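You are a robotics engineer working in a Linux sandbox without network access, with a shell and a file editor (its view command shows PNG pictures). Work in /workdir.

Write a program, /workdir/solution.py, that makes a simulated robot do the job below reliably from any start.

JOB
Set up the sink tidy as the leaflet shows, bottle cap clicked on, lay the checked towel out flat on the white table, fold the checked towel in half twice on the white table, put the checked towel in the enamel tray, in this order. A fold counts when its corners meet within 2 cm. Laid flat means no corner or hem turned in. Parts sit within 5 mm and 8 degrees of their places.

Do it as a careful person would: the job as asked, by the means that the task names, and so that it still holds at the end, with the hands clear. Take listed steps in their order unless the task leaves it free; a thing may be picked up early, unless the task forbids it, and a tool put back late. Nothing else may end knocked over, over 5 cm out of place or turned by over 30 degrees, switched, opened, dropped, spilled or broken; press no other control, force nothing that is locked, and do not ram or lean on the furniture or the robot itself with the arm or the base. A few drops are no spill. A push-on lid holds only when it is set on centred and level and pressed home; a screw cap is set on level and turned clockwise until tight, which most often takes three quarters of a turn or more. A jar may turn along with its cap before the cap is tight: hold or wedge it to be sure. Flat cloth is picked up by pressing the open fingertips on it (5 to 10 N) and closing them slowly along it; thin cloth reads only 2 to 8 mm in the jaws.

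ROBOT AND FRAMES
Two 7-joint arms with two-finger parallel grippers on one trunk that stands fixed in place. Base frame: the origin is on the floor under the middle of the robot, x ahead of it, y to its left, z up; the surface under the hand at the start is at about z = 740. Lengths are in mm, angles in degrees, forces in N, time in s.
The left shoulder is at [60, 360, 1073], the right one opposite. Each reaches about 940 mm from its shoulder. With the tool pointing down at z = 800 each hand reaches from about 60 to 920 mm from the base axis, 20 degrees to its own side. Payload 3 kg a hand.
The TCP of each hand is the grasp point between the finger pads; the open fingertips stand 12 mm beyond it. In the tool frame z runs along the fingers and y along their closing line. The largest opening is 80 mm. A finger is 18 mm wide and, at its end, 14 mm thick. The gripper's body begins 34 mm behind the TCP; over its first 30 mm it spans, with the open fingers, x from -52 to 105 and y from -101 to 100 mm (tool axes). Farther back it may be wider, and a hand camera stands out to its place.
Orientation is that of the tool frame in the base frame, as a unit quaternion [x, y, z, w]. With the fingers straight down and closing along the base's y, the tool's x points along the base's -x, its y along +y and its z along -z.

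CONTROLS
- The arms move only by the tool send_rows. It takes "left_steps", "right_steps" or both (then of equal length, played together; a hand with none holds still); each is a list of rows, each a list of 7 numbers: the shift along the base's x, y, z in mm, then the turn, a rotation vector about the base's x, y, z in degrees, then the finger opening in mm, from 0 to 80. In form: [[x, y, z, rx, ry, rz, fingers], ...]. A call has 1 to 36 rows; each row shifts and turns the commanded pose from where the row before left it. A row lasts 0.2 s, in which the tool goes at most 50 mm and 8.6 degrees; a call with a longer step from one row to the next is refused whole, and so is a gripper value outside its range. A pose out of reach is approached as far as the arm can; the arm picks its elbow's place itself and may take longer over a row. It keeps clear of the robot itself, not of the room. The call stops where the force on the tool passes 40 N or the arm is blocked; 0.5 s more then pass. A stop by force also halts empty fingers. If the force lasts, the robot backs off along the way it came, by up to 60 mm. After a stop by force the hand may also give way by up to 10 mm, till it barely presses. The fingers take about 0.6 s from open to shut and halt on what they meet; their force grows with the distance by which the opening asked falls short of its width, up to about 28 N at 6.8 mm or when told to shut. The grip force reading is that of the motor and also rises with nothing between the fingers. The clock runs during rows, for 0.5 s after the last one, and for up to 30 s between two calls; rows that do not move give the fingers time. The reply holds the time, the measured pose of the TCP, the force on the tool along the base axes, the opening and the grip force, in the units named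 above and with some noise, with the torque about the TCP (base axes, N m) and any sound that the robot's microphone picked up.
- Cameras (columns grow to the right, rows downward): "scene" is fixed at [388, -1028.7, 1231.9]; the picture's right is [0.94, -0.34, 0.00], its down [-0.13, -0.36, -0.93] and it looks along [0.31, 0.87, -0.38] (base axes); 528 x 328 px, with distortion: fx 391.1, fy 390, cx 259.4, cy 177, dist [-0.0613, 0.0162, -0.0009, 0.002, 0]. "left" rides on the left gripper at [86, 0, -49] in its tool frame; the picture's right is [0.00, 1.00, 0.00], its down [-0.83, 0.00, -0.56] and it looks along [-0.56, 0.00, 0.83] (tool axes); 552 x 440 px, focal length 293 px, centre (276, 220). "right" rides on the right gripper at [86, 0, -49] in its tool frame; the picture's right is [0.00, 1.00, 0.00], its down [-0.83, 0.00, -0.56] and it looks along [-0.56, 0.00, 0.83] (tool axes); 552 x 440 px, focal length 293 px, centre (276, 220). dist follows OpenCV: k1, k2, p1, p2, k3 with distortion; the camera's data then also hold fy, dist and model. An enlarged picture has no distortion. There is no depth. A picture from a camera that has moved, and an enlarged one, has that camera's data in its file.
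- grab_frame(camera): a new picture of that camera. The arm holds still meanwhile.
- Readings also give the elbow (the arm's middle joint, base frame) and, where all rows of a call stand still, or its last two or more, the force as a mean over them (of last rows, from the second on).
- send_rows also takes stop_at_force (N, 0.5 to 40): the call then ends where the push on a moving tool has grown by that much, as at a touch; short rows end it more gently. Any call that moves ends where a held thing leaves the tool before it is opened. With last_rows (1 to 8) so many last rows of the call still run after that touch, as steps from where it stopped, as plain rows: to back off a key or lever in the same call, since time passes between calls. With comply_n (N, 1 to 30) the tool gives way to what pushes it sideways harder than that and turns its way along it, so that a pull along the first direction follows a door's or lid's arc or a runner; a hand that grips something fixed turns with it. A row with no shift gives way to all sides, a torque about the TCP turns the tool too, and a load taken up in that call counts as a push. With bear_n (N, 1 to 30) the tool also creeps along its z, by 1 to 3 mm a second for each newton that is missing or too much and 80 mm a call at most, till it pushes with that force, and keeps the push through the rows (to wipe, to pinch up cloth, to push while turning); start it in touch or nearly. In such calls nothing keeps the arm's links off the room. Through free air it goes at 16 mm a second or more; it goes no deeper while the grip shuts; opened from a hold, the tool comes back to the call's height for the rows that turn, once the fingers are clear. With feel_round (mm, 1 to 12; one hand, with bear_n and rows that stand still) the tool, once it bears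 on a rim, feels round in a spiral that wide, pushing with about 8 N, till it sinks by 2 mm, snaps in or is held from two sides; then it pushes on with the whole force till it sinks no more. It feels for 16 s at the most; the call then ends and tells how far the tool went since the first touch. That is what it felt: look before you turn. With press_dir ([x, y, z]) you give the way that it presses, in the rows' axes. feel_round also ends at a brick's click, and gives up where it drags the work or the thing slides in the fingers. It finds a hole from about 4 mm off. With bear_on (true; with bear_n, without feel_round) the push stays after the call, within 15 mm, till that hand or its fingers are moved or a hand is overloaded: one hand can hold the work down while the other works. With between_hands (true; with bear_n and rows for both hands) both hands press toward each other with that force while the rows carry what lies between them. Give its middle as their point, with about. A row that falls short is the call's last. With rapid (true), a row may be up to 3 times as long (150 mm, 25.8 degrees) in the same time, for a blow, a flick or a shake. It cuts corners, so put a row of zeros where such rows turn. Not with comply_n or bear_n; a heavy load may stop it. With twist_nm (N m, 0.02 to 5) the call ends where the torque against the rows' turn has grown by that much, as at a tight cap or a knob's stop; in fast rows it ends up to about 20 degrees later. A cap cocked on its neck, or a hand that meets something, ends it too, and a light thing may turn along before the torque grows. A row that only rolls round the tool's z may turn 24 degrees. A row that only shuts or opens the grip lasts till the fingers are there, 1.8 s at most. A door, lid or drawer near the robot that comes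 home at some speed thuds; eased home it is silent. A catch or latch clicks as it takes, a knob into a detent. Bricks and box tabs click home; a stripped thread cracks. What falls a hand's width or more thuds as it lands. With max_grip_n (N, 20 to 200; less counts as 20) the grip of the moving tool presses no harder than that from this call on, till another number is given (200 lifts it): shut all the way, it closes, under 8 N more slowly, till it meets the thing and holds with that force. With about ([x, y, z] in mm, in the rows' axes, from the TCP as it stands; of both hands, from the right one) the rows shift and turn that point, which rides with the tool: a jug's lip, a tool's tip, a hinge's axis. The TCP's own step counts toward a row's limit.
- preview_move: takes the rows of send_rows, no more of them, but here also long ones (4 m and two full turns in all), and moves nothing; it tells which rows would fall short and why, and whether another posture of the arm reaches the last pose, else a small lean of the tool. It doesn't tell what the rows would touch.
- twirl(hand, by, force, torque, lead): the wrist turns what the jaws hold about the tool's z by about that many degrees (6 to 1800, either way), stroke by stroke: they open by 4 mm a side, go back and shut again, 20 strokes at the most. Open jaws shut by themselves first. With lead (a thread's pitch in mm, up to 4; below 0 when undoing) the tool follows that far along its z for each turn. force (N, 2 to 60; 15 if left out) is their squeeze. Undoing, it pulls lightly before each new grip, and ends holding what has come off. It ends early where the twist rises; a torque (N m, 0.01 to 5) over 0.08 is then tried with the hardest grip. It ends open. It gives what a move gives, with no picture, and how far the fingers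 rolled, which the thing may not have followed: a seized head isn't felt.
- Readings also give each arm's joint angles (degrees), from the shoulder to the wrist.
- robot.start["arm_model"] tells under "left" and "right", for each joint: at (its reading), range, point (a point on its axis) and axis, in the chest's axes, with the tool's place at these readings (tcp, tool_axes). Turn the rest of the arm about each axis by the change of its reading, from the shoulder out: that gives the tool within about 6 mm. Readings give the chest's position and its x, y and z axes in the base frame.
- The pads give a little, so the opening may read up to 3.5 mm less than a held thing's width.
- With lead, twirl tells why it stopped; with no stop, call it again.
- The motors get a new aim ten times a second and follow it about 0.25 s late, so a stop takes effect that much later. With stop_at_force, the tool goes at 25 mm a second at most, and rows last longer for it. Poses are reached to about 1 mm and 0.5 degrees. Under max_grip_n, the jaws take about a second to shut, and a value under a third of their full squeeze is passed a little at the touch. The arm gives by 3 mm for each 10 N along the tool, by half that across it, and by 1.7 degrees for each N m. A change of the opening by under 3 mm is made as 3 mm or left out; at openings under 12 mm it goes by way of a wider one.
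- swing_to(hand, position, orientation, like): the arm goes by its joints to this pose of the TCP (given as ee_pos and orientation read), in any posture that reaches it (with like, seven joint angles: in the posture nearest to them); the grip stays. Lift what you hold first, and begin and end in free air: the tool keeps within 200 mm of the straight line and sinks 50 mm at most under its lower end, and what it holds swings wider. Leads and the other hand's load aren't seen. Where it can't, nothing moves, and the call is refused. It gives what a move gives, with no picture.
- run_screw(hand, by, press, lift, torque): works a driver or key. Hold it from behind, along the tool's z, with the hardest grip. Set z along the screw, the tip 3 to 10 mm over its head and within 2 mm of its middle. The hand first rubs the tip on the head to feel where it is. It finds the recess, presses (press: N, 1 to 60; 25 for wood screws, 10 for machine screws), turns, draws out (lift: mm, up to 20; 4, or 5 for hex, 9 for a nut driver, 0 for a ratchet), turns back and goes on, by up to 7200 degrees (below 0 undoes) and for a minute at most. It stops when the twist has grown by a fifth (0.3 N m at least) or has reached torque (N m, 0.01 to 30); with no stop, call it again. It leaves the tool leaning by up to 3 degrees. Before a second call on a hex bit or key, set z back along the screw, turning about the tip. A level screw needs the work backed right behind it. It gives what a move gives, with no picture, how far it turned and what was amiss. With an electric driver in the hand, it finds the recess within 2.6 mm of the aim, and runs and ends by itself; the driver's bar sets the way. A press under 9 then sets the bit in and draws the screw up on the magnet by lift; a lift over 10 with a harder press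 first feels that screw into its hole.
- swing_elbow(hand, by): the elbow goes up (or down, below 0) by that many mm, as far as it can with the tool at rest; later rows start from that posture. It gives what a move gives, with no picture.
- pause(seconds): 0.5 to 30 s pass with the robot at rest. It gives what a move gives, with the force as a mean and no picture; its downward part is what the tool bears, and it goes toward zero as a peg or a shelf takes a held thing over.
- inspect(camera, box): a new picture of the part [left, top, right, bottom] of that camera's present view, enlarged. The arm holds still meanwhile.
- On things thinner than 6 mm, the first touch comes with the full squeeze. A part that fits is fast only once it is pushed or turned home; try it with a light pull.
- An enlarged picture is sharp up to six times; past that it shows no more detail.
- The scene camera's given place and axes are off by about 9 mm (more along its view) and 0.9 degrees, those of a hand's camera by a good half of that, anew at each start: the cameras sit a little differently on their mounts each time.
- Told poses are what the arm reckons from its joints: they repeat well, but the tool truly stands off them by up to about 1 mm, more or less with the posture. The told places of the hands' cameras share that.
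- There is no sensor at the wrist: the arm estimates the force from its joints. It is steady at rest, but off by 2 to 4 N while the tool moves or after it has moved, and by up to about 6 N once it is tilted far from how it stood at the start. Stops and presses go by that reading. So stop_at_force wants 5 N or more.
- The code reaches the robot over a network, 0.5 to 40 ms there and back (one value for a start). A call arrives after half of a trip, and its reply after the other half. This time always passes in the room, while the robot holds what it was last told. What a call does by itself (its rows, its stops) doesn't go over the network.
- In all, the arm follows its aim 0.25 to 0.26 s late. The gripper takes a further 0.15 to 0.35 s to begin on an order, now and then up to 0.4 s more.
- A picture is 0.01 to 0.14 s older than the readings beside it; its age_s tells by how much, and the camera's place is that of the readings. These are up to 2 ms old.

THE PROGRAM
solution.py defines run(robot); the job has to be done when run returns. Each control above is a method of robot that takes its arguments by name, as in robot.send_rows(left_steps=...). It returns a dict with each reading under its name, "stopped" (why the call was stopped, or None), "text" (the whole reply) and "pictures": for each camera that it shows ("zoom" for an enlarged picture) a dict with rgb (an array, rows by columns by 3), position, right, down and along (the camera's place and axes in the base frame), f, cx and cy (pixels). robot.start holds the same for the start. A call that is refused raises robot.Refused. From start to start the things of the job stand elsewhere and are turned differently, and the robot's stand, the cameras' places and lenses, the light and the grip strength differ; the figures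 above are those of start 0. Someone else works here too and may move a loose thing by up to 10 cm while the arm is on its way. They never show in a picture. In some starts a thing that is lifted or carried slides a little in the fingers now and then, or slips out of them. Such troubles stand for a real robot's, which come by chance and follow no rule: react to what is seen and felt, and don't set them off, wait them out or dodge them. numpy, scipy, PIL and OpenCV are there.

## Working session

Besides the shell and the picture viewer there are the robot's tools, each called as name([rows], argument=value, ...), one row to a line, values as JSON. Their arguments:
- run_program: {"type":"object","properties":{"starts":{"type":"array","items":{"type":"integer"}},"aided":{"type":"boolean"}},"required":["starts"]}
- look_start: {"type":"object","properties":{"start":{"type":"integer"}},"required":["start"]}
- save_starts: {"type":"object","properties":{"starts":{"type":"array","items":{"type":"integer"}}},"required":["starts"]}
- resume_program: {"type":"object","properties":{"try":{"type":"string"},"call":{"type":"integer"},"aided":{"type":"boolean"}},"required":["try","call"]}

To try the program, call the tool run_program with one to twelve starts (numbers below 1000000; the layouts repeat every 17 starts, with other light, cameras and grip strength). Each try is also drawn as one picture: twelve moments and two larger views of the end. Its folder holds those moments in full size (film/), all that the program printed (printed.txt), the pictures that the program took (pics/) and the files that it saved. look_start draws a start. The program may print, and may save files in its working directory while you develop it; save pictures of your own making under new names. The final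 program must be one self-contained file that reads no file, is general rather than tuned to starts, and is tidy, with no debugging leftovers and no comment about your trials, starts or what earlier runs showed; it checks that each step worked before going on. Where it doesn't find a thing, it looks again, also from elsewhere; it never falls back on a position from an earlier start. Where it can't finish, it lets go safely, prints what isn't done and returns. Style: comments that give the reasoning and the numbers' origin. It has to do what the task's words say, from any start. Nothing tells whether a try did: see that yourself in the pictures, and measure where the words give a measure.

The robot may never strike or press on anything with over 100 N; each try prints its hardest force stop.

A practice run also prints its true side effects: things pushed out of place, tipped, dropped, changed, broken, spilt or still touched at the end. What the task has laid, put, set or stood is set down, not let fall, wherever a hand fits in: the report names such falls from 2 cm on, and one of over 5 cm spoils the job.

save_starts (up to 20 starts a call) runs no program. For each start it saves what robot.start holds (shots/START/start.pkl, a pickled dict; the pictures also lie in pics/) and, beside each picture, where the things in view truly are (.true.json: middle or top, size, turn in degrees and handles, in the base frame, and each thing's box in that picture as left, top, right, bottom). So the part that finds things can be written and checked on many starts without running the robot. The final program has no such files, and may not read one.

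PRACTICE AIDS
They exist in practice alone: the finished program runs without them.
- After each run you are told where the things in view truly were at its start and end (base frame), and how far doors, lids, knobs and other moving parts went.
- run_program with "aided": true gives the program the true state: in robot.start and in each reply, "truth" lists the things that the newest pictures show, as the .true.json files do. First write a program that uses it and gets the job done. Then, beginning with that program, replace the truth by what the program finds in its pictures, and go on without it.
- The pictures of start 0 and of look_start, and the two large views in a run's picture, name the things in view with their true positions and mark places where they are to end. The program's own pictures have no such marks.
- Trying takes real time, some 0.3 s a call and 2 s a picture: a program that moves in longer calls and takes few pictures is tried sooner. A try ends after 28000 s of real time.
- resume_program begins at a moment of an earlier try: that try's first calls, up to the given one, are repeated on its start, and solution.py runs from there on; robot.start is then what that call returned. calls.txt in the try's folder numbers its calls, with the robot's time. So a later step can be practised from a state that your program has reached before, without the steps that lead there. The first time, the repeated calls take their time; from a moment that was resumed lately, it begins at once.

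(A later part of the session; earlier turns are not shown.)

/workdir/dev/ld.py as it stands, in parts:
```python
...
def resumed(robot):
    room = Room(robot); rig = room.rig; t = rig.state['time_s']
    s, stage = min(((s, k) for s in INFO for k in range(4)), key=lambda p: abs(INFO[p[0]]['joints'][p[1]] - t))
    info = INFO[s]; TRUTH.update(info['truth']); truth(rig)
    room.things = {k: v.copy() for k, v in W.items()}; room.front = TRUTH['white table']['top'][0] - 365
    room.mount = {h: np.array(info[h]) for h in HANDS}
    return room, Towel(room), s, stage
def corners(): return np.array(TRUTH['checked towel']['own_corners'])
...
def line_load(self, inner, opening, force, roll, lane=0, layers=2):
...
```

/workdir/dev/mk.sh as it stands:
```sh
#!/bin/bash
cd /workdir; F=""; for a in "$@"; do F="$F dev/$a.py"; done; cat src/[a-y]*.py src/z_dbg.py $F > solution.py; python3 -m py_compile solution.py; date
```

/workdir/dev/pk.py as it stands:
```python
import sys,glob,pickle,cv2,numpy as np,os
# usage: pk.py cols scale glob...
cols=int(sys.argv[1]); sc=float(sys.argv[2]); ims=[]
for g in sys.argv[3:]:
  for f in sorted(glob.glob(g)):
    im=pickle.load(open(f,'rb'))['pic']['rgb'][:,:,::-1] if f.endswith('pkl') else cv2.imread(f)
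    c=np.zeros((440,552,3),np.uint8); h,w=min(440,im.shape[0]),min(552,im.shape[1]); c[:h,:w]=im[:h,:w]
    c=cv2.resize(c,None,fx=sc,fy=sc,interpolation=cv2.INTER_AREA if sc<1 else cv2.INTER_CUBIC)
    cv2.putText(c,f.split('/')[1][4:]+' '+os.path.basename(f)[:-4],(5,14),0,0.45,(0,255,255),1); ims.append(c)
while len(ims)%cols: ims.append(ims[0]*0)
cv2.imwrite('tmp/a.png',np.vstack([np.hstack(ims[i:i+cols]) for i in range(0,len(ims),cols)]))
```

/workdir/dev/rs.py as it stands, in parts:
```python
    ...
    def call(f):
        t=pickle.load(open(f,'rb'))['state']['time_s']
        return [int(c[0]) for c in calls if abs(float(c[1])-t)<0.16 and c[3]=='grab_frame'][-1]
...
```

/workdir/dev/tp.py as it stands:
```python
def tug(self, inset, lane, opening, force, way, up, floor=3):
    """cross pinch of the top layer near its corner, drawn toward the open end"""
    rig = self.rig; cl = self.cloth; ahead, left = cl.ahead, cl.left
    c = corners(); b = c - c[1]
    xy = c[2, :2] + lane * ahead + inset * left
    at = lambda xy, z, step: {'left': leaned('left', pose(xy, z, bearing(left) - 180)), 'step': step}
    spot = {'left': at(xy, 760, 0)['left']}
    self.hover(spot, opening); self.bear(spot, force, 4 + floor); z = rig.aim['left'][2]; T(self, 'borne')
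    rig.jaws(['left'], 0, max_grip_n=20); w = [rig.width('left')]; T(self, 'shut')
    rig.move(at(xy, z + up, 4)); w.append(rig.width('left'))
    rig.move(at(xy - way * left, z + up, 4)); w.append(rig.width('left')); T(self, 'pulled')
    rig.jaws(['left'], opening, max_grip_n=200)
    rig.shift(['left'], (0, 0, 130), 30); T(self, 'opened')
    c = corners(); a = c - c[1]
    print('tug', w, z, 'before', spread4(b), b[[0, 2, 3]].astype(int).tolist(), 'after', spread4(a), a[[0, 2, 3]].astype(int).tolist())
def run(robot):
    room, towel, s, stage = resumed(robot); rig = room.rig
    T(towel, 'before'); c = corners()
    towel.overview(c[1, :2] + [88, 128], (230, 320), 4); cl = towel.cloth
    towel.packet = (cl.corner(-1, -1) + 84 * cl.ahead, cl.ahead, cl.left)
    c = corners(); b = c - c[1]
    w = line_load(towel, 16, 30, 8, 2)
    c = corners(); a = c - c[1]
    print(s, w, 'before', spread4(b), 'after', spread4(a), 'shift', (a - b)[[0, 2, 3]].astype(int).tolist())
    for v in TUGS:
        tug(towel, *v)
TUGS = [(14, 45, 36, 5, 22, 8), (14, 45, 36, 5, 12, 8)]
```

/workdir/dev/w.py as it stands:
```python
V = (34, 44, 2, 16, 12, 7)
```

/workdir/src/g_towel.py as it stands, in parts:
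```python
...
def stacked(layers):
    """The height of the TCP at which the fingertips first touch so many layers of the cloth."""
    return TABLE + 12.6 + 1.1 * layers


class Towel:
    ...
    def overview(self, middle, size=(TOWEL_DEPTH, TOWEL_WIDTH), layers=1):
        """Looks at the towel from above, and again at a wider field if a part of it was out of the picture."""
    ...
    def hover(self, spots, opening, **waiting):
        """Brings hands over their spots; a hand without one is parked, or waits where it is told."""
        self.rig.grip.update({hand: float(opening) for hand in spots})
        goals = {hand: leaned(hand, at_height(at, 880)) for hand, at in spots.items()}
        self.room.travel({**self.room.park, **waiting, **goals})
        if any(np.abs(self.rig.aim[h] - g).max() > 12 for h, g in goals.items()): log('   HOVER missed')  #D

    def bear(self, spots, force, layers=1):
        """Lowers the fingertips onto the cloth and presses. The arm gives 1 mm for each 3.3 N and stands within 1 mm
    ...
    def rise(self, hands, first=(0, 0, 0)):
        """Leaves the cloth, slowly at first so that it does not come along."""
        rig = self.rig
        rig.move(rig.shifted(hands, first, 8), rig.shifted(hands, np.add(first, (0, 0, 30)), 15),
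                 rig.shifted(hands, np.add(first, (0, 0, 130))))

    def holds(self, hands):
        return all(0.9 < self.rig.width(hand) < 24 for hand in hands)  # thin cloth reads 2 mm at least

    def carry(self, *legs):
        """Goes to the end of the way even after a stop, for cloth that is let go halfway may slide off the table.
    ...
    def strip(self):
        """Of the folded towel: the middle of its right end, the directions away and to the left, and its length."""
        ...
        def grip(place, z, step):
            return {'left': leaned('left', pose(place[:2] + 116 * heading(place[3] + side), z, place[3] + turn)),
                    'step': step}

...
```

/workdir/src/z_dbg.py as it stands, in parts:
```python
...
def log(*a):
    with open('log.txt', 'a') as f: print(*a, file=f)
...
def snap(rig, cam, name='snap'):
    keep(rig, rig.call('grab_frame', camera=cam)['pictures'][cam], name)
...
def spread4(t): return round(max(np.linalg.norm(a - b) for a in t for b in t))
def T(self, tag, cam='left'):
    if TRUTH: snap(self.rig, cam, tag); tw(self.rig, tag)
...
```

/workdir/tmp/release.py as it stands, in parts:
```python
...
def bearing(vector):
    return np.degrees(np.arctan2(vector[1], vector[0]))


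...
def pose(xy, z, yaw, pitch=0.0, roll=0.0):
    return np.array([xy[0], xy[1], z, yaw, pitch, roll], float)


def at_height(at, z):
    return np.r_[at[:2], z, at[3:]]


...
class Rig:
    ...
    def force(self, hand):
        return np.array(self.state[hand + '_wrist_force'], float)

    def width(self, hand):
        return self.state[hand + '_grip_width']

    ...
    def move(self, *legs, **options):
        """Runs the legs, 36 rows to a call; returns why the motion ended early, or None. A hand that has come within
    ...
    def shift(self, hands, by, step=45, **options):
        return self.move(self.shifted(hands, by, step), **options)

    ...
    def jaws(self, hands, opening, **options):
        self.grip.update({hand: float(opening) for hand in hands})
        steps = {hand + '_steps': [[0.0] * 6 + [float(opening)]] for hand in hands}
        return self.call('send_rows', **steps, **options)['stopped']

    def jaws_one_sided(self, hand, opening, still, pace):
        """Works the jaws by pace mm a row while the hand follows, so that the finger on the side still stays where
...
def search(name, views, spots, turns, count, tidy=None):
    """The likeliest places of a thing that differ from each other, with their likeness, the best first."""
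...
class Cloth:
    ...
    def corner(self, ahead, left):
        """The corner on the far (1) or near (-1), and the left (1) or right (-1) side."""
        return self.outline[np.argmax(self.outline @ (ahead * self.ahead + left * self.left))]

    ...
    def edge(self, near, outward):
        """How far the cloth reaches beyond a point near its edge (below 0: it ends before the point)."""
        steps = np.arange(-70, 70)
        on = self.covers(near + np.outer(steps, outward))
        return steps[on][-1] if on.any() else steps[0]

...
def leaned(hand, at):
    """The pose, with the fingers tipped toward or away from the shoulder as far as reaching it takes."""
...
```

```bash
cd /workdir && python3 - <<'EOF'
import glob,re,ast,numpy as np
for d in sorted(glob.glob('runs/04[4-9]*_start*')+glob.glob('runs/05[0-2]*_start*')):
    try: L=open(d+'/log.txt').read().split('\n')
    except: continue
    def cor(l):
        m=re.search(r'(\[\[.*?\]\])',l); return np.array(ast.literal_eval(m.group(1))) if m else None
    ia=[i for i,l in enumerate(L) if re.search('towel (loaded|load)',l)]
    ib=[i for i,l in enumerate(L) if re.search('towel (fold2|fold_second|folded)',l)]
    if not ia or not ib: continue
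    ib=[i for i in ib if i<ia[0]]
    if not ib: continue
    b=cor(L[ib[-1]]); a=cor(L[ia[0]])
    sp=lambda t: round(max(np.linalg.norm(p-q) for p in t for q in t))
    if sp(b)>55: continue
    info=[l.strip() for l in L[ib[-1]:ia[0]] if re.search('tube|dragged|bear|held|grip',l)]
    rb=(b-b[1])[[0,2,3]]; ra=(a-a[1])[[0,2,3]]
    print(d[5:],sp(b),sp(a),'dy',(ra-rb)[:,1].tolist(),'dx',(ra-rb)[:,0].tolist(),'|',' '.join(info)[:120])
EOF
grep -n "def load" -A28 src_bak1/g_towel.py src_bak2/g_towel.py | grep -i "inner\|opening\|bear" | cut -c1-170
```

```text
046_start16 17 82 dy [10, -55, -75] dx [-2, -3, -4] | bear 8 [[-0.6], [-0.3], [-0.1]] [754.8] [370] towel tube [[374, 71, 741], [373, 80, 741], [359, 76, 745], [365, 80, 748]
047_start1 27 17 dy [17, 24, 21] dx [-1, 0, 1] | bear 8 [[5.9], [7.5]] [751.9] [318] towel tube [[456, 20, 742], [453, 26, 741], [461, 15, 752], [464, 2, 746]] 778.0 0.2
047_start12 15 12 dy [3, 8, 6] dx [2, 4, 3] | bear 8 [[4.3], [6.3]] [751.9] [301] towel tube [[402, -65, 742], [400, -62, 741], [391, -61, 750], [390, -71, 745]] 780.
047_start13 48 44 dy [11, 20, 18] dx [-2, -1, -1] | bear 8 [[2.3], [3.9], [5.8], [10.8]] [749.7] [326] towel tube [[393, 24, 742], [356, 27, 741], [349, 2, 741], [386, -7, 
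047_start15 22 12 dy [6, 9, 11] dx [0, 2, 2] | bear 8 [[4.4], [6.3]] [751.9] [315] towel tube [[399, -55, 744], [396, -49, 743], [399, -59, 748], [400, -71, 747]] 779.
047_start16 52 38 dy [25, 11, 23] dx [-8, -10, -28] | bear 8 [[6.0]] [753.0] [294] towel tube [[381, 13, 741], [379, 19, 741], [388, 4, 756], [410, -22, 741]] 773.0 0.25 side
047_start2 28 25 dy [3, 7, 2] dx [0, -4, -3] | bear 8 [[3.9], [4.3], [7.3]] [750.8] [316] towel tube [[448, 4, 743], [444, 10, 741], [455, -16, 745], [452, -18, 741]] 
047_start3 37 33 dy [3, 7, 5] dx [0, 3, 2] | bear 8 [[6.1]] [753.0] [308] towel tube [[446, 0, 743], [445, 6, 741], [452, -19, 743], [456, -29, 743]] 772.0 0.25 side
047_start4 40 34 dy [6, 6, 6] dx [-2, 5, 4] | bear 8 [[1.8], [3.9], [6.6]] [750.8] [287] towel tube [[454, -82, 741], [451, -76, 741], [442, -112, 743], [441, -115, 7
047_start6 36 33 dy [3, 18, 12] dx [0, -2, 5] | bear 8 [[5.3], [7.4]] [751.9] [341] towel tube [[384, 12, 743], [385, 5, 741], [380, -15, 741], [400, -21, 744]] 777.0 0
047_start7 21 18 dy [5, 30, 27] dx [0, 5, 6] | bear 8 [[9.9]] [753.0] [302] towel tube [[413, -90, 743], [411, -87, 741], [409, -94, 748], [409, -107, 745]] 773.0 0.25
047_start9 33 28 dy [3, 15, 14] dx [1, 1, 7] | bear 8 [[6.5]] [753.0] [286] towel tube [[392, -78, 741], [389, -72, 741], [391, -100, 743], [381, -104, 741]] 778.0 0.2
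048_start10 9 21 dy [3, 15, 4] dx [0, -3, 1] | bear 8 [[4.0], [6.7]] [751.9] [308] towel tube [[497, -43, 742], [494, -36, 741], [493, -35, 746], [492, -37, 744]] 762.
048_start13 40 37 dy [2, 6, 3] dx [-1, -5, -3] | bear 8 [[4.8], [7.8]] [751.9] [309] towel tube [[373, 20, 742], [370, 24, 741], [381, -6, 747], [366, -15, 748]] 773.0 0
048_start14 48 64 dy [4, 16, 17] dx [1, -4, -4] | bear 8 [[6.4]] [753.0] [308] towel tube [[404, -119, 741], [424, -119, 741], [402, -76, 745], [402, -94, 743]] 774.0 0.2
048_start16 41 44 dy [0, 4, -1] dx [3, 2, 3] | bear 8 [[17.3]] [753.0] [272] towel tube [[390, 1, 743], [390, 7, 741], [378, 38, 758], [379, 26, 746]] 769.0 0.26 sides
048_start2 25 34 dy [1, 11, 7] dx [3, 2, 3] | bear 8 [[4.3], [6.1]] [751.9] [302] towel tube [[456, -13, 742], [452, -6, 741], [449, 10, 746], [446, 9, 744]] 761.0 0.
048_start4 42 38 dy [2, 14, 5] dx [0, -10, -4] | bear 8 [[5.0], [8.2]] [751.9] [287] towel tube [[452, -87, 741], [449, -80, 741], [456, -116, 743], [445, -122, 741]] 76
048_start6 31 38 dy [0, 7, 0] dx [1, 3, 3] | bear 8 [[5.3], [7.3]] [751.9] [310] towel tube [[383, 1, 742], [381, 5, 741], [378, 32, 748], [381, 17, 745]] 760.0 0.26
048_start9 18 20 dy [6, 7, 7] dx [2, 3, 2] | bear 8 [[5.3], [8.4]] [751.9] [278] towel tube [[385, -46, 743], [384, -41, 741], [397, -42, 753], [394, -53, 748]] 779.
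049_start0 9 21 dy [3, 14, 5] dx [1, -7, -2] | bear 8 [[4.0], [7.3]] [751.9] [291] towel tube [[386, -14, 742], [383, -8, 741], [387, -7, 747], [381, -10, 746]] 770.0 
049_start1 13 28 dy [2, 17, 5] dx [0, -8, 0] | bear 8 [[3.6], [4.8], [7.5]] [750.8] [331] towel tube [[454, 20, 743], [451, 27, 741], [451, 32, 747], [444, 27, 746]] 7
049_start11 35 37 dy [-1, 1, -2] dx [1, 2, 2] | bear 8 [[11.0]] [753.0] [318] towel tube [[402, -76, 742], [400, -72, 741], [399, -43, 757], [393, -53, 745]] 787.0 0.26
049_start12 14 13 dy [1, 1, 1] dx [0, 6, 6] | bear 8 [[4.9], [6.8]] [751.9] [304] towel tube [[399, -48, 742], [397, -42, 741], [395, -41, 750], [390, -52, 747]] 778.
049_start14 26 34 dy [5, 11, 9] dx [1, -1, 0] | bear 8 [[2.6], [4.1], [6.6]] [750.8] [343] towel tube [[402, -116, 745], [399, -113, 741], [399, -90, 748], [397, -106, 
049_start15 14 26 dy [3, 18, 9] dx [-1, -6, 1] | bear 8 [[3.5], [5.5], [6.9]] [750.8] [317] towel tube [[403, -43, 742], [400, -37, 741], [403, -35, 753], [398, -38, 744
049_start16 31 33 dy [2, 6, 7] dx [-3, 0, -1] | bear 8 [[4.4], [5.4], [6.5]] [750.8] [301] towel tube [[382, 21, 746], [392, 44, 743], [375, 48, 760], [371, 27, 750]] 7
049_start3 34 39 dy [0, 5, 6] dx [1, 1, 2] | bear 8 [[7.3]] [753.0] [299] towel tube [[455, -10, 747], [449, -5, 741], [449, 24, 747], [441, 16, 746]] 761.0 0.26 sid
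049_start5 37 39 dy [1, 4, 7] dx [2, 2, 3] | bear 8 [[2.2], [4.9], [7.9]] [750.8] [318] towel tube [[379, 23, 743], [376, 27, 741], [377, 57, 753], [371, 50, 745]] 7
049_start6 43 38 dy [1, 10, -1] dx [0, -4, -9] | bear 8 [[6.7]] [753.0] [349] towel tube [[396, -8, 744], [394, -3, 741], [414, -12, 744], [434, -12, 746]] 767.0 0.25 si
049_start7 14 16 dy [1, 7, 2] dx [1, 3, 3] | bear 8 [[7.4]] [753.0] [313] towel tube [[399, -53, 742], [397, -49, 741], [397, -47, 753], [392, -55, 743]] 760.0 0.26 
050_start0 16 9 dy [6, 13, 11] dx [-2, -1, -1] | bear 8 [[5.8], [8.5]] [751.9] [293] towel tube [[377, 31, 743], [376, 35, 741], [376, 28, 747], [377, 20, 747]] 772.0 0.
050_start10 15 21 dy [0, 17, 7] dx [0, -4, 3] | bear 8 [[3.1], [5.9], [8.1]] [750.8] [311] towel tube [[500, -24, 742], [497, -19, 741], [509, -22, 750], [501, -24, 744
050_start11 16 32 dy [0, 17, 6] dx [1, 1, 3] | bear 8 [[7.8]] [753.0] [331] towel tube [[398, -47, 743], [397, -43, 741], [401, -31, 747], [405, -41, 749]] 777.0 0.25 
050_start12 15 12 dy [9, 15, 14] dx [-2, 0, 0] | bear 8 [[3.6], [4.9], [8.6]] [750.8] [289] towel tube [[402, -21, 743], [399, -17, 741], [401, -24, 750], [402, -31, 746
050_start2 14 25 dy [1, 12, 4] dx [0, 0, 3] | bear 8 [[3.5], [5.0], [5.5], [10.2]] [749.7] [318] towel tube [[445, 34, 743], [443, 39, 741], [445, 48, 746], [445, 36,
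050_start3 18 27 dy [1, 12, 6] dx [3, 10, 9] | bear 8 [[4.6], [7.9]] [751.9] [327] towel tube [[450, 8, 743], [448, 14, 741], [461, 9, 752], [455, 5, 747]] 781.0 0.25 
050_start4 18 13 dy [7, 15, 7] dx [-1, -1, -1] | bear 8 [[6.7]] [753.0] [282] towel tube [[445, -44, 742], [443, -38, 741], [439, -51, 747], [440, -55, 746]] 771.0 0.25 
050_start5 14 15 dy [5, 10, 10] dx [1, 3, 3] | bear 8 [[5.1], [6.3]] [751.9] [314] towel tube [[386, 53, 743], [387, 58, 741], [387, 62, 746], [390, 48, 748]] 780.0 0.
050_start6 11 15 dy [0, 18, 4] dx [2, 6, 6] | bear 8 [[6.7]] [753.0] [339] towel tube [[380, 40, 743], [378, 45, 741], [379, 36, 748], [379, 38, 746]] 772.0 0.24 side
050_start9 19 29 dy [6, 17, 12] dx [-2, -3, -2] | bear 8 [[4.5], [7.7]] [751.9] [286] towel tube [[381, -17, 743], [380, -11, 741], [381, 3, 754], [381, -7, 746]] 770.0 0
src_bak1/g_towel.py-354-        beside = lambda gap: np.r_[start + (length + gap + 158) * left, TABLE, bearing(ahead), 0, 0]
src_bak1/g_towel.py-357-        at = lambda xy, z, step: {'left': leaned('left', pose(xy, z, bearing(ahead))), 'step': step}
src_bak1/g_towel.py-358-        inner, opening = V['tube']
src_bak1/g_towel.py-359-        hold = start + (length - inner) * left
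src_bak1/g_towel.py-360-        spot = {'left': at(hold + opening / 2 * left, stacked(0), 0)['left'] - np.r_[np.zeros(5), 2]}
src_bak1/g_towel.py-361-        self.hover(spot, opening)
src_bak1/g_towel.py-362-        self.bear(spot, 8, 2)
src_bak1/g_towel.py-365-        end = tray[:2] + (length / 2 - inner + 20) * left
src_bak2/g_towel.py-395-        turn = wrap(bearing(ahead), self.tray_home[3], 180)
src_bak2/g_towel.py-398-        at = lambda xy, z, step: {'left': leaned('left', pose(xy, z, bearing(ahead))), 'step': step}
src_bak2/g_towel.py-400-        for inner, opening in ((16, 30), (22, 34), (30, 42)):
src_bak2/g_towel.py-401-            hold = start + (length - inner) * left
src_bak2/g_towel.py-402-            spot = {'left': at(hold + opening / 2 * left, stacked(0), 0)['left'] - np.r_[np.zeros(5), 2]}
src_bak2/g_towel.py-403-            self.hover(spot, opening)
src_bak2/g_towel.py-404-            self.bear(spot, 8, 2)
src_bak2/g_towel.py-406-            log('   tube', inner, rig.width('left'))  #D
src_bak2/g_towel.py-414-        end = tray[:2] + (length / 2 - inner + 20) * left
```

```bash
cd /workdir && cat > dev/v.py <<'EOF'
def lane_load(self, inner, opening, lane, force=8):
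    rig = self.rig; start, ahead, left = self.packet; tray = self.room.things['tray']
    at = lambda xy, z, step: {'left': leaned('left', pose(xy, z, bearing(ahead))), 'step': step}
    w = []
    for more in (0, 2, 4, 6):
        s0 = start + lane * ahead
        length = 250 + self.cloth.edge(s0 + 250 * left, left)
        hold = s0 + (length - inner - more) * left
        spot = {'left': at(hold + (opening + more) / 2 * left, stacked(0), 0)['left'] - np.r_[np.zeros(5), 2]}
        self.hover(spot, opening + more) if not more else rig.jaws(['left'], opening + more)
        self.bear(spot, force, 2)
        rig.jaws_one_sided('left', 0, -left, 6); w.append(rig.width('left')); T(self, 'shut')
        rig.move(at(hold + 5 * left, 790, 10)); w.append(rig.width('left')); T(self, 'lifted')
        if self.holds(['left']): break
    end = tray[:2] + 0.3 * lane * ahead + (length / 2 - inner + 10) * left
    self.carry(at(hold + 25 * left, 806, 10), at((hold + end) / 2, 806, 16)); snap(rig, 'scene')
    self.carry(at(end - 60 * left, 806, 16), at(end, 776, 10)); w.append(rig.width('left'))
    rig.jaws(['left'], 30)
    self.rise(['left'], (*(12 * left), 4))
    self.overview(tray[:2], (270, 360), 5)
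    return w
def run(robot):
    room, towel, s, stage = resumed(robot); rig = room.rig
    T(towel, 'before'); c = corners()
    towel.overview(c[1, :2] + [88, 128], (230, 320), 4); cl = towel.cloth
    towel.packet = (cl.corner(-1, -1) + 84 * cl.ahead, cl.ahead, cl.left)
    c = corners(); b = c - c[1]
    w = lane_load(towel, *V)
    c = corners(); a = c - c[1]
    print(s, V, w, 'before', spread4(b), 'after', spread4(a), 'shift', (a - b)[[0, 2, 3]].astype(int).tolist())
EOF
echo "V = (16, 30, 48)" > dev/w.py; dev/mk.sh info055 ld v w
```

```text
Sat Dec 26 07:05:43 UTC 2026
```

resume_program(try="055_start75", call=231, aided=true)

```text
start 75: the program ran to its end; ended at 498 s after 21 calls; force stops 0; side effects: none; picture: runs/061_start75/film.png
truly, at the start (base frame, mm): sink tidy middle [502.0, -379.0, 756.0], turned -31.0 degrees; dish sponge middle [674.0, -426.0, 769.0], turned 11.0 degrees; brush cup middle [532.0, -203.0, 773.0], turned -119.0 degrees; pot brush middle [433.0, -514.0, 790.0], turned 130.0 degrees; soap bottle middle [699.0, -209.0, 797.0], turned -104.0 degrees; bottle cap middle [743.0, -335.0, 753.0], turned -171.0 degrees; checked towel middle [579.0, 33.0, 753.0], its own corners [[400.0, -35.0, 741.0], [715.0, -116.0, 741.0], [758.0, 95.0, 746.0], [443.0, 183.0, 741.0]], 39% lying open; white table top [725.0, 20.0, 740.0], turned 90.0 degrees; towel tray top [568.0, 336.0, 744.0], turned -77.0 degrees; enamel tray middle [568.0, 336.0, 754.0], turned -77.0 degrees
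truly, at the end (base frame, mm): sink tidy middle [502.0, -379.0, 756.0], turned -31.0 degrees; dish sponge middle [521.0, -347.0, 775.0], turned -31.0 degrees; brush cup middle [461.0, -372.0, 779.0], turned -140.0 degrees; pot brush middle [460.0, -371.0, 800.0], turned 149.0 degrees; soap bottle middle [527.0, -413.0, 803.0], turned -33.0 degrees; bottle cap middle [527.0, -413.0, 860.0], turned 172.0 degrees; checked towel middle [485.0, 323.0, 748.0], its own corners [[432.0, 179.0, 746.0], [428.0, 179.0, 745.0], [432.0, 196.0, 750.0], [434.0, 183.0, 752.0]], 26% lying open; white table top [725.0, 20.0, 740.0], turned 90.0 degrees; towel tray top [496.0, 319.0, 744.0], turned 0.0 degrees; enamel tray middle [496.0, 319.0, 754.0], turned 0.0 degrees
75 (16, 30, 48) [7.3, 3.4, 3.4] before 8 after 18 shift [[1, 3, 0], [-1, 16, -1], [5, 6, 2]]
```

```bash
cd /workdir && cut -c1-200 runs/061_start75/log.txt; python3 dev/pk.py 3 1 'runs/061_start75/00[3-9]*.pkl'
```

```text
  [453] towel before [[401, -144, 742], [398, -141, 741], [403, -140, 747], [399, -143, 746]] 760.0 0.27 sides [4, 8, 5, 5] spread 8 w 23.8 80.1
  [462] towel run [[401, -144, 742], [398, -141, 741], [403, -140, 747], [399, -143, 746]] 760.0 0.27 sides [4, 8, 5, 5] spread 8 w 80.1 80.1
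   cloth 42528 24 True [181. 253.] 0 [[401, -143], [567, -142], [568, 96], [390, 104]]
   bear 8 [[2.6], [5.9], [7.9]] [750.8]
  [477] towel shut [[401, -144, 742], [398, -141, 741], [403, -138, 747], [399, -143, 747]] 763.0 0.26 sides [4, 8, 6, 5] spread 8 w 7.3 80.1
  [479] towel lifted [[401, -136, 742], [399, -133, 741], [405, -126, 747], [401, -134, 748]] 796.0 0.24 sides [4, 11, 9, 6] spread 12 w 3.4 80.1
  [498] towel lane_load [[432, 179, 746], [428, 179, 745], [432, 196, 750], [434, 183, 752]] 779.0 0.26 sides [4, 18, 13, 7] spread 18 w 79.5 80.1
   cloth 43018 21 True [183. 260.] 13 [[432, 181], [604, 225], [537, 457], [377, 431]]
```

View /workdir/tmp/a.png

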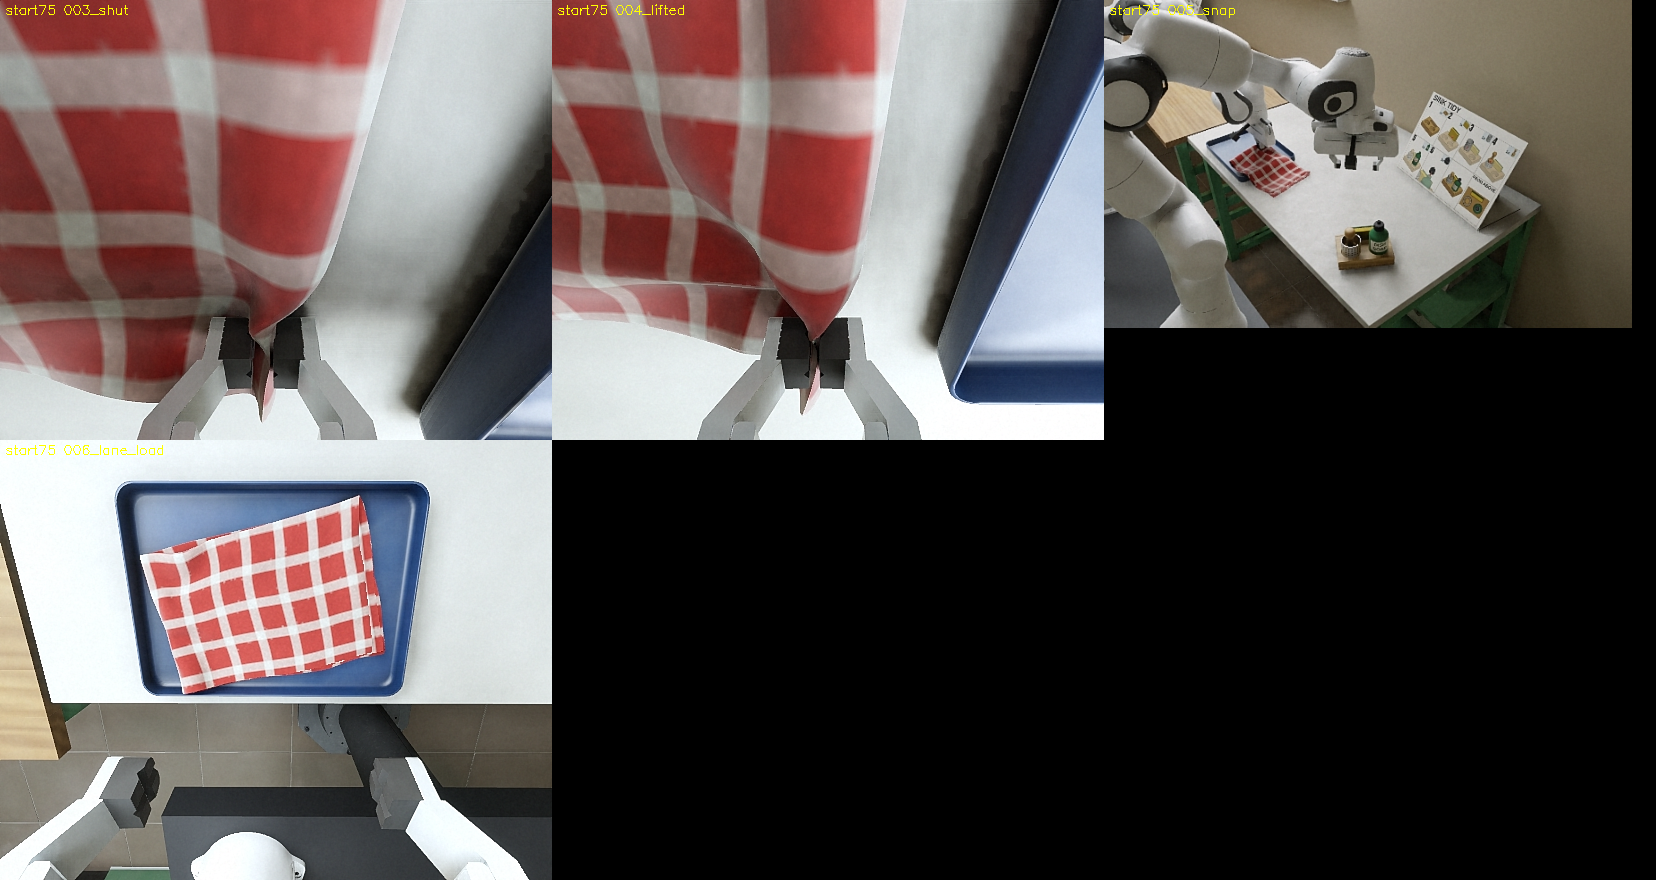

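```bash
cd /workdir && python3 - <<'EOF'
s=open('dev/tp.py').read()
s=s.replace("w = line_load(towel, 16, 30, 8, 2)","w = lane_load(towel, 18, 32, 0)").replace("TUGS = [(14, 45, 36, 5, 22, 8), (14, 45, 36, 5, 12, 8)]","TUGS = [(13, 48, 58, 4, 20, 8), (13, 48, 58, 7, 10, 8)]")
open('dev/tp.py','w').write(s)
s=open('dev/v.py').read().replace("; snap(rig, 'scene')","").replace("; T(self, 'shut')","").replace("; T(self, 'lifted')","")
open('dev/v.py','w').write(s)
EOF
dev/mk.sh info055 ld v tp
```

```text
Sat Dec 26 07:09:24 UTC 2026
```

resume_program(try="055_start75", call=231, aided=true)

```text
start 75: the program ran to its end; ended at 535 s after 44 calls; force stops 0; side effects: none; picture: runs/062_start75/film.png
truly, at the start (base frame, mm): sink tidy middle [502.0, -379.0, 756.0], turned -31.0 degrees; dish sponge middle [674.0, -426.0, 769.0], turned 11.0 degrees; brush cup middle [532.0, -203.0, 773.0], turned -119.0 degrees; pot brush middle [433.0, -514.0, 790.0], turned 130.0 degrees; soap bottle middle [699.0, -209.0, 797.0], turned -104.0 degrees; bottle cap middle [743.0, -335.0, 753.0], turned -171.0 degrees; checked towel middle [579.0, 33.0, 753.0], its own corners [[400.0, -35.0, 741.0], [715.0, -116.0, 741.0], [758.0, 95.0, 746.0], [443.0, 183.0, 741.0]], 39% lying open; white table top [725.0, 20.0, 740.0], turned 90.0 degrees; towel tray top [568.0, 336.0, 744.0], turned -77.0 degrees; enamel tray middle [568.0, 336.0, 754.0], turned -77.0 degrees
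truly, at the end (base frame, mm): sink tidy middle [502.0, -379.0, 756.0], turned -31.0 degrees; dish sponge middle [521.0, -347.0, 775.0], turned -31.0 degrees; brush cup middle [461.0, -372.0, 779.0], turned -140.0 degrees; pot brush middle [460.0, -371.0, 800.0], turned 149.0 degrees; soap bottle middle [527.0, -413.0, 803.0], turned -33.0 degrees; bottle cap middle [527.0, -413.0, 860.0], turned 172.0 degrees; checked towel middle [474.0, 306.0, 748.0], its own corners [[383.0, 187.0, 746.0], [383.0, 190.0, 745.0], [408.0, 184.0, 750.0], [385.0, 191.0, 753.0]], 26% lying open; white table top [725.0, 20.0, 740.0], turned 90.0 degrees; towel tray top [496.0, 319.0, 744.0], turned 0.0 degrees; enamel tray middle [496.0, 319.0, 754.0], turned 0.0 degrees
75 [7.0, 2.2, 2.2] before 8 after 17 shift [[-1, 0, 0], [-2, 12, 0], [2, 2, 1]]
tug [2.5, 2.5, 2.5] 759.6878787878788 before 17 [[2, -3, 1], [3, 13, 6], [3, 0, 6]] after 21 [[1, -2, 1], [20, -3, 5], [3, 1, 7]]
tug [14.3, 13.7, 13.7] 758.778787878788 before 21 [[1, -2, 1], [20, -3, 5], [3, 1, 7]] after 26 [[0, -3, 1], [25, -6, 5], [2, 1, 8]]
```

```bash
cd /workdir && cut -c1-200 runs/062_start75/log.txt; python3 dev/pk.py 4 0.75 'runs/062_start75/00[3-9]*.pkl' 'runs/062_start75/01*.pkl'
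```

```text
  [453] towel before [[401, -144, 742], [398, -141, 741], [403, -140, 747], [399, -143, 746]] 760.0 0.27 sides [4, 8, 5, 5] spread 8 w 23.8 80.1
  [462] towel run [[401, -144, 742], [398, -141, 741], [403, -140, 747], [399, -143, 746]] 760.0 0.27 sides [4, 8, 5, 5] spread 8 w 80.1 80.1
   cloth 42444 24 True [181. 253.] 0 [[401, -143], [568, -142], [568, 96], [391, 104]]
   bear 8 [[2.6], [5.4], [4.9], [7.4]] [749.7]
  [503] towel lane_load [[390, 202, 746], [388, 205, 745], [391, 218, 751], [391, 205, 751]] 762.0 0.26 sides [4, 15, 13, 6] spread 17 w 80.1 80.1
   cloth 43687 23 True [181. 259.] -4 [[392, 204], [562, 191], [580, 434], [406, 458]]
   bear 4 [[3.8]] [759.7]
  [512] towel borne [[390, 202, 747], [388, 205, 745], [391, 218, 748], [391, 205, 748]] 762.0 0.26 sides [4, 14, 13, 3] spread 16 w 58.0 80.1
  [516] towel shut [[389, 203, 747], [386, 206, 745], [410, 217, 750], [391, 206, 753]] 766.0 0.26 sides [5, 27, 22, 7] spread 27 w 2.5 80.1
  [519] towel pulled [[385, 202, 746], [383, 204, 745], [406, 197, 749], [387, 205, 753]] 781.0 0.26 sides [3, 24, 21, 8] spread 24 w 2.5 80.1
  [522] towel opened [[384, 202, 746], [383, 204, 745], [403, 201, 750], [386, 205, 752]] 766.0 0.26 sides [2, 21, 18, 7] spread 21 w 58.2 80.1
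   bear 7 [[6.5]] [758.8]
  [527] towel borne [[384, 202, 748], [383, 204, 745], [403, 201, 748], [386, 205, 751]] 766.0 0.26 sides [4, 20, 18, 5] spread 20 w 58.2 80.1
  [530] towel shut [[400, 197, 746], [397, 200, 745], [428, 196, 748], [403, 200, 755]] 770.0 0.24 sides [4, 31, 26, 10] spread 31 w 14.3 80.1
  [532] towel pulled [[397, 185, 746], [394, 188, 745], [429, 183, 758], [398, 188, 755]] 776.0 0.24 sides [4, 38, 32, 10] spread 38 w 13.7 80.1
  [535] towel opened [[383, 187, 746], [383, 190, 745], [408, 184, 750], [385, 191, 753]] 772.0 0.26 sides [3, 26, 24, 8] spread 26 w 58.0 80.1
```

View /workdir/tmp/a.png

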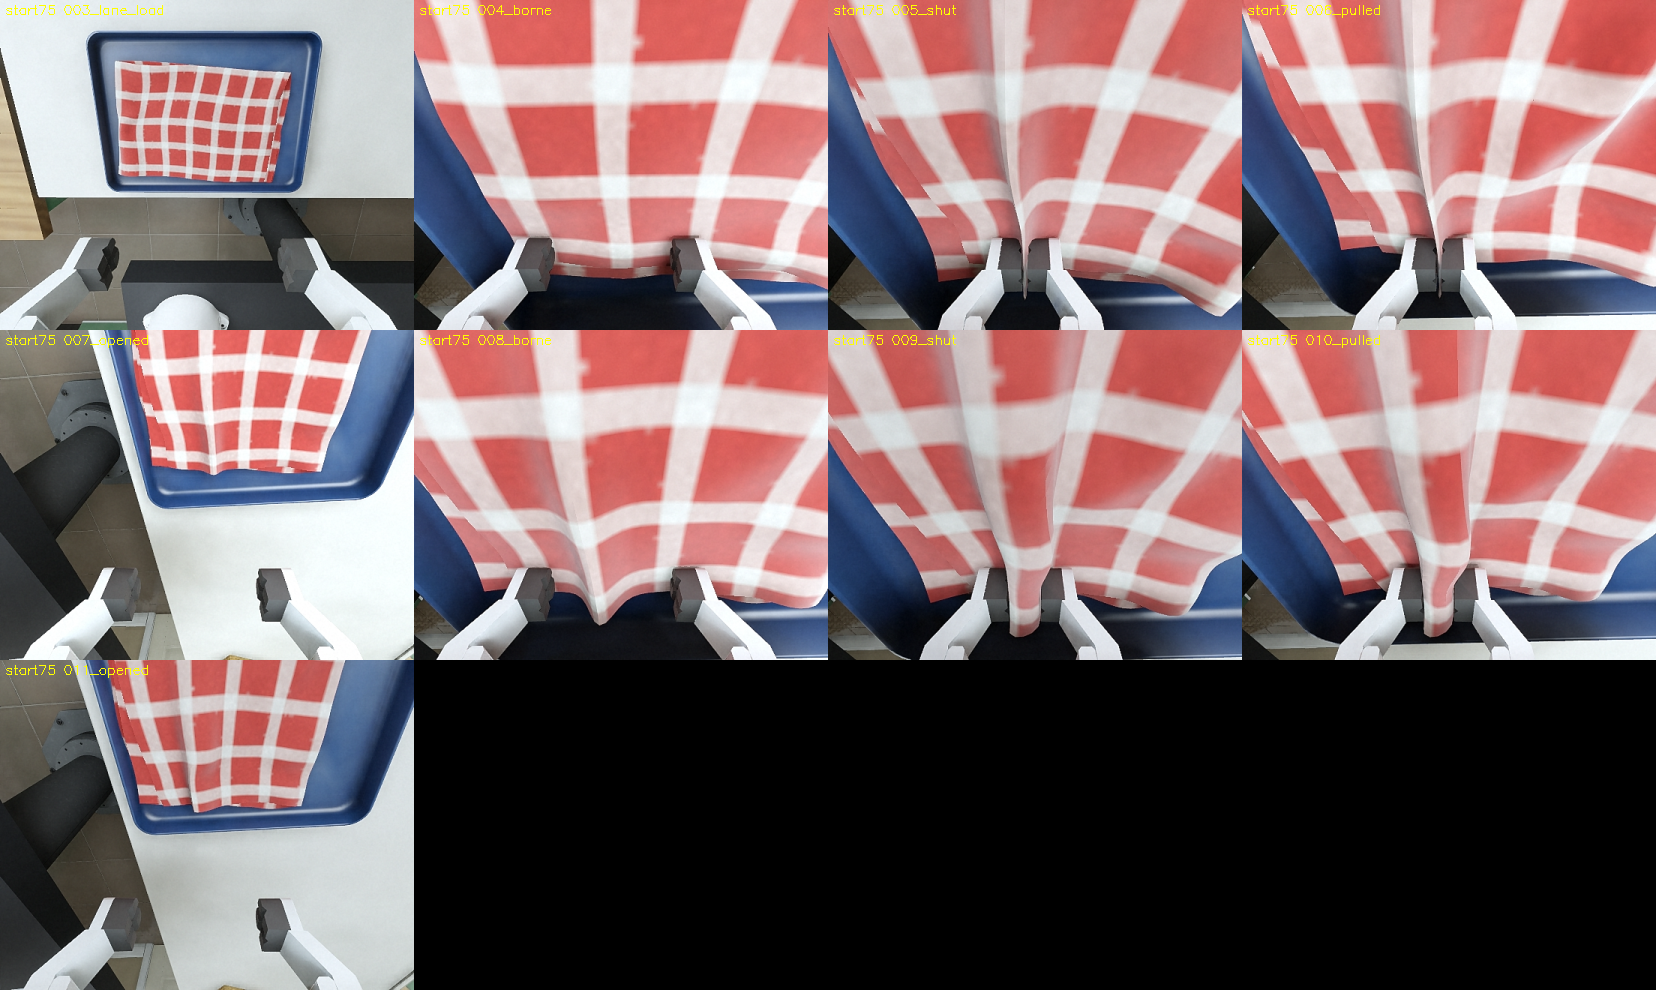

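```bash
cd /workdir && cat > dev/ng.py <<'EOF'
def nudge(self, ahead, left, inset, lane, opening, force, roll, way, floor=4):
    rig = self.rig
    c = corners(); b = c - c[1]
    edge = c[np.argmin(c[:, :2] @ left), :2]
    xy = edge + lane * ahead + (inset + opening / 2) * left
    spot = {'left': leaned('left', pose(xy, 760, bearing(ahead))) + np.r_[np.zeros(5), roll]}
    if rig.aim['left'][2] > 850: self.hover(spot, opening)
    else: rig.grip['left'] = float(opening)
    at = lambda z, step: {'left': at_height(spot['left'], z), 'step': step}
    z = stacked(floor + 3) + 1
    rig.move(at(790, 45), at(z + 6, 10)); zero = rig.force('left')[2]; felt = []
    rig.move(at(z, 3))
    for _ in range(6):
        felt.append(round(rig.force('left')[2] - zero, 1))
        if felt[-1] > force: break
        rig.shift(['left'], (0, 0, -1))
    z = rig.aim['left'][2]
    rig.jaws_one_sided('left', opening - way, -left, 4); T(self, 'drawn')
    rig.shift(['left'], (0, 0, 30), 10); T(self, 'left')
    c = corners(); a = c - c[1]
    print('nudge', (inset, lane, opening, force, roll, way), felt, round(z, 1), 'before', spread4(b), b[[0, 2, 3]].astype(int).tolist(), 'after', spread4(a), a[[0, 2, 3]].astype(int).tolist())
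def run(robot):
    room, towel, s, stage = resumed(robot); rig = room.rig
    T(towel, 'before'); c = corners()
    towel.overview(c[1, :2] + [88, 128], (230, 320), 4); cl = towel.cloth
    towel.packet = (cl.corner(-1, -1) + 84 * cl.ahead, cl.ahead, cl.left)
    c = corners(); b = c - c[1]
    w = lane_load(towel, 21, 35, 0)
    c = corners(); a = c - c[1]; cl = towel.cloth
    print(s, w, 'before', spread4(b), 'after', spread4(a), 'shift', (a - b)[[0, 2, 3]].astype(int).tolist())
    for v in NUDGES:
        nudge(towel, cl.ahead, cl.left, *v)
NUDGES = [(3, 25, 40, 2.5, 2, 8), (3, 25, 40, 5.5, 2, 8), (3, 25, 40, 4, 2, 16)]
EOF
python3 - <<'EOF'
import numpy as np
from scipy.spatial.transform import Rotation
R=Rotation.from_euler('ZYX',[0,0,2],degrees=True)
print(R.apply([0,20,0]))
EOF
dev/mk.sh info055 ld v ng
```

```text
[ 0.         19.98781654  0.69798993]
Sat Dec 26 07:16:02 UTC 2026
```

resume_program(try="055_start75", call=231, aided=true)

```text
start 75: the program ran to its end; ended at 535 s after 45 calls; force stops 0; side effects: none; picture: runs/063_start75/film.png
truly, at the start (base frame, mm): sink tidy middle [502.0, -379.0, 756.0], turned -31.0 degrees; dish sponge middle [674.0, -426.0, 769.0], turned 11.0 degrees; brush cup middle [532.0, -203.0, 773.0], turned -119.0 degrees; pot brush middle [433.0, -514.0, 790.0], turned 130.0 degrees; soap bottle middle [699.0, -209.0, 797.0], turned -104.0 degrees; bottle cap middle [743.0, -335.0, 753.0], turned -171.0 degrees; checked towel middle [579.0, 33.0, 753.0], its own corners [[400.0, -35.0, 741.0], [715.0, -116.0, 741.0], [758.0, 95.0, 746.0], [443.0, 183.0, 741.0]], 39% lying open; white table top [725.0, 20.0, 740.0], turned 90.0 degrees; towel tray top [568.0, 336.0, 744.0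], turned -77.0 degrees; enamel tray middle [568.0, 336.0, 754.0], turned -77.0 degrees
truly, at the end (base frame, mm): sink tidy middle [502.0, -379.0, 756.0], turned -31.0 degrees; dish sponge middle [521.0, -347.0, 775.0], turned -31.0 degrees; brush cup middle [461.0, -372.0, 779.0], turned -140.0 degrees; pot brush middle [460.0, -371.0, 800.0], turned 149.0 degrees; soap bottle middle [527.0, -413.0, 803.0], turned -33.0 degrees; bottle cap middle [527.0, -413.0, 860.0], turned 172.0 degrees; checked towel middle [499.0, 302.0, 747.0], its own corners [[447.0, 161.0, 746.0], [444.0, 162.0, 745.0], [446.0, 173.0, 755.0], [444.0, 166.0, 753.0]], 26% lying open; white table top [725.0, 20.0, 740.0], turned 90.0 degrees; towel tray top [497.0, 318.0, 744.0], turned 0.0 degrees; enamel tray middle [497.0, 318.0, 754.0], turned 0.0 degrees
75 [8.1, 2.5, 2.5] before 8 after 16 shift [[-1, 3, 1], [-5, 14, 0], [-1, 8, 1]]
nudge (3, 25, 40, 2.5, 2, 8) [np.float64(1.6), np.float64(1.9), np.float64(3.7)] 759.3 before 16 [[2, 0, 2], [0, 15, 6], [0, 6, 6]] after 16 [[2, 0, 2], [0, 15, 6], [0, 6, 6]]
nudge (3, 25, 40, 5.5, 2, 8) [np.float64(0.7), np.float64(0.7), np.float64(1.9), np.float64(6.3)] 758.3 before 16 [[2, 0, 2], [0, 15, 6], [0, 6, 6]] after 15 [[3, 0, 1], [0, 14, 6], [0, 6, 5]]
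nudge (3, 25, 40, 4, 2, 16) [np.float64(1.2), np.float64(2.2), np.float64(4.7)] 759.3 before 15 [[3, 0, 1], [0, 14, 6], [0, 6, 5]] after 15 [[3, -1, 1], [2, 11, 10], [0, 4, 8]]
```

```bash
cd /workdir && cut -c1-200 runs/063_start75/log.txt; python3 dev/pk.py 4 0.75 'runs/063_start75/00[3-9]*.pkl' 'runs/063_start75/01*.pkl'
```

```text
  [453] towel before [[401, -144, 742], [398, -141, 741], [403, -140, 747], [399, -143, 746]] 760.0 0.27 sides [4, 8, 5, 5] spread 8 w 23.8 80.1
  [462] towel run [[401, -144, 742], [398, -141, 741], [403, -140, 747], [399, -143, 746]] 760.0 0.27 sides [4, 8, 5, 5] spread 8 w 80.1 80.1
   cloth 42601 24 True [181. 253.] 0 [[401, -143], [567, -142], [568, 96], [390, 104]]
   bear 8 [[3.9], [4.6], [7.4]] [750.8]
  [502] towel lane_load [[440, 187, 747], [438, 187, 745], [438, 202, 751], [438, 193, 751]] 767.0 0.26 sides [3, 16, 9, 7] spread 16 w 80.1 80.1
   cloth 43268 23 True [183. 258.] 8 [[442, 188], [611, 211], [579, 459], [402, 436]]
  [517] towel drawn [[441, 185, 746], [439, 185, 745], [440, 196, 758], [440, 191, 753]] 767.0 0.26 sides [2, 17, 7, 9] spread 17 w 31.4 80.1
  [519] towel left [[442, 180, 747], [440, 180, 745], [440, 195, 751], [440, 186, 751]] 767.0 0.26 sides [3, 16, 9, 7] spread 16 w 31.1 80.1
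  [526] towel drawn [[443, 179, 746], [441, 179, 745], [441, 188, 752], [442, 183, 751]] 767.0 0.26 sides [2, 11, 5, 6] spread 11 w 30.8 80.1
  [527] towel left [[444, 174, 746], [441, 174, 745], [441, 188, 751], [441, 180, 750]] 767.0 0.26 sides [3, 15, 8, 8] spread 15 w 30.2 80.1
  [534] towel drawn [[447, 162, 746], [445, 163, 745], [451, 181, 771], [447, 174, 757]] 771.0 0.26 sides [2, 32, 16, 16] spread 32 w 23.8 80.1
  [535] towel left [[447, 161, 746], [444, 162, 745], [446, 173, 755], [444, 166, 753]] 767.0 0.26 sides [3, 15, 8, 9] spread 15 w 23.5 80.1
```

View /workdir/tmp/a.png

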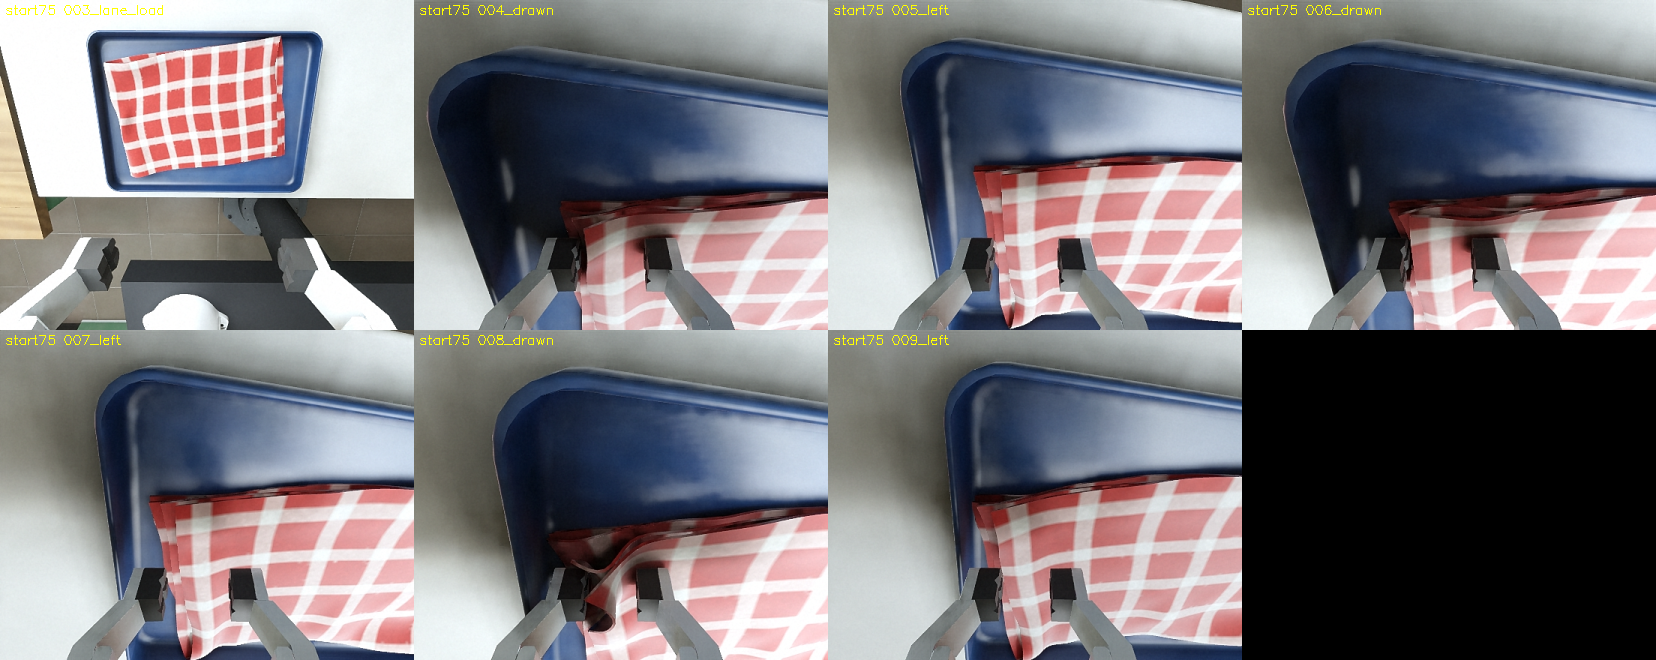

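```bash
cd /workdir && python3 - <<'EOF'
s=open('dev/tp.py').read()
s=s.replace("""    rig.jaws(['left'], opening, max_grip_n=200)
    rig.shift(['left'], (0, 0, 130), 30); T(self, 'opened')
""","""    rig.move(at(xy - way * left, z - 1, 4))
    rig.call('send_rows', left_steps=[[0.0] * 6 + [float(o)] for o in np.linspace(6, opening + 8, 9)], max_grip_n=200); rig.grip['left'] = opening + 8.0
    rig.shift(['left'], (0, 0, 30), 10); T(self, 'opened')
""").replace("self.hover(spot, opening); self.bear","""rig.grip['left'] = float(opening)
    if rig.aim['left'][2] > 850: self.hover(spot, opening)
    self.bear""").replace("(13, 48, 58, 4, 20, 8), (13, 48, 58, 7, 10, 8)","(13, 48, 58, 4, 17, 8), (13, 48, 52, 4, 1, 8), (20, 44, 52, 6, 1, 8)").replace("; T(self, 'pulled')","")
open('dev/tp.py','w').write(s)
EOF
dev/mk.sh info055 ld v tp
```

```text
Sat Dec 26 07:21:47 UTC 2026
```

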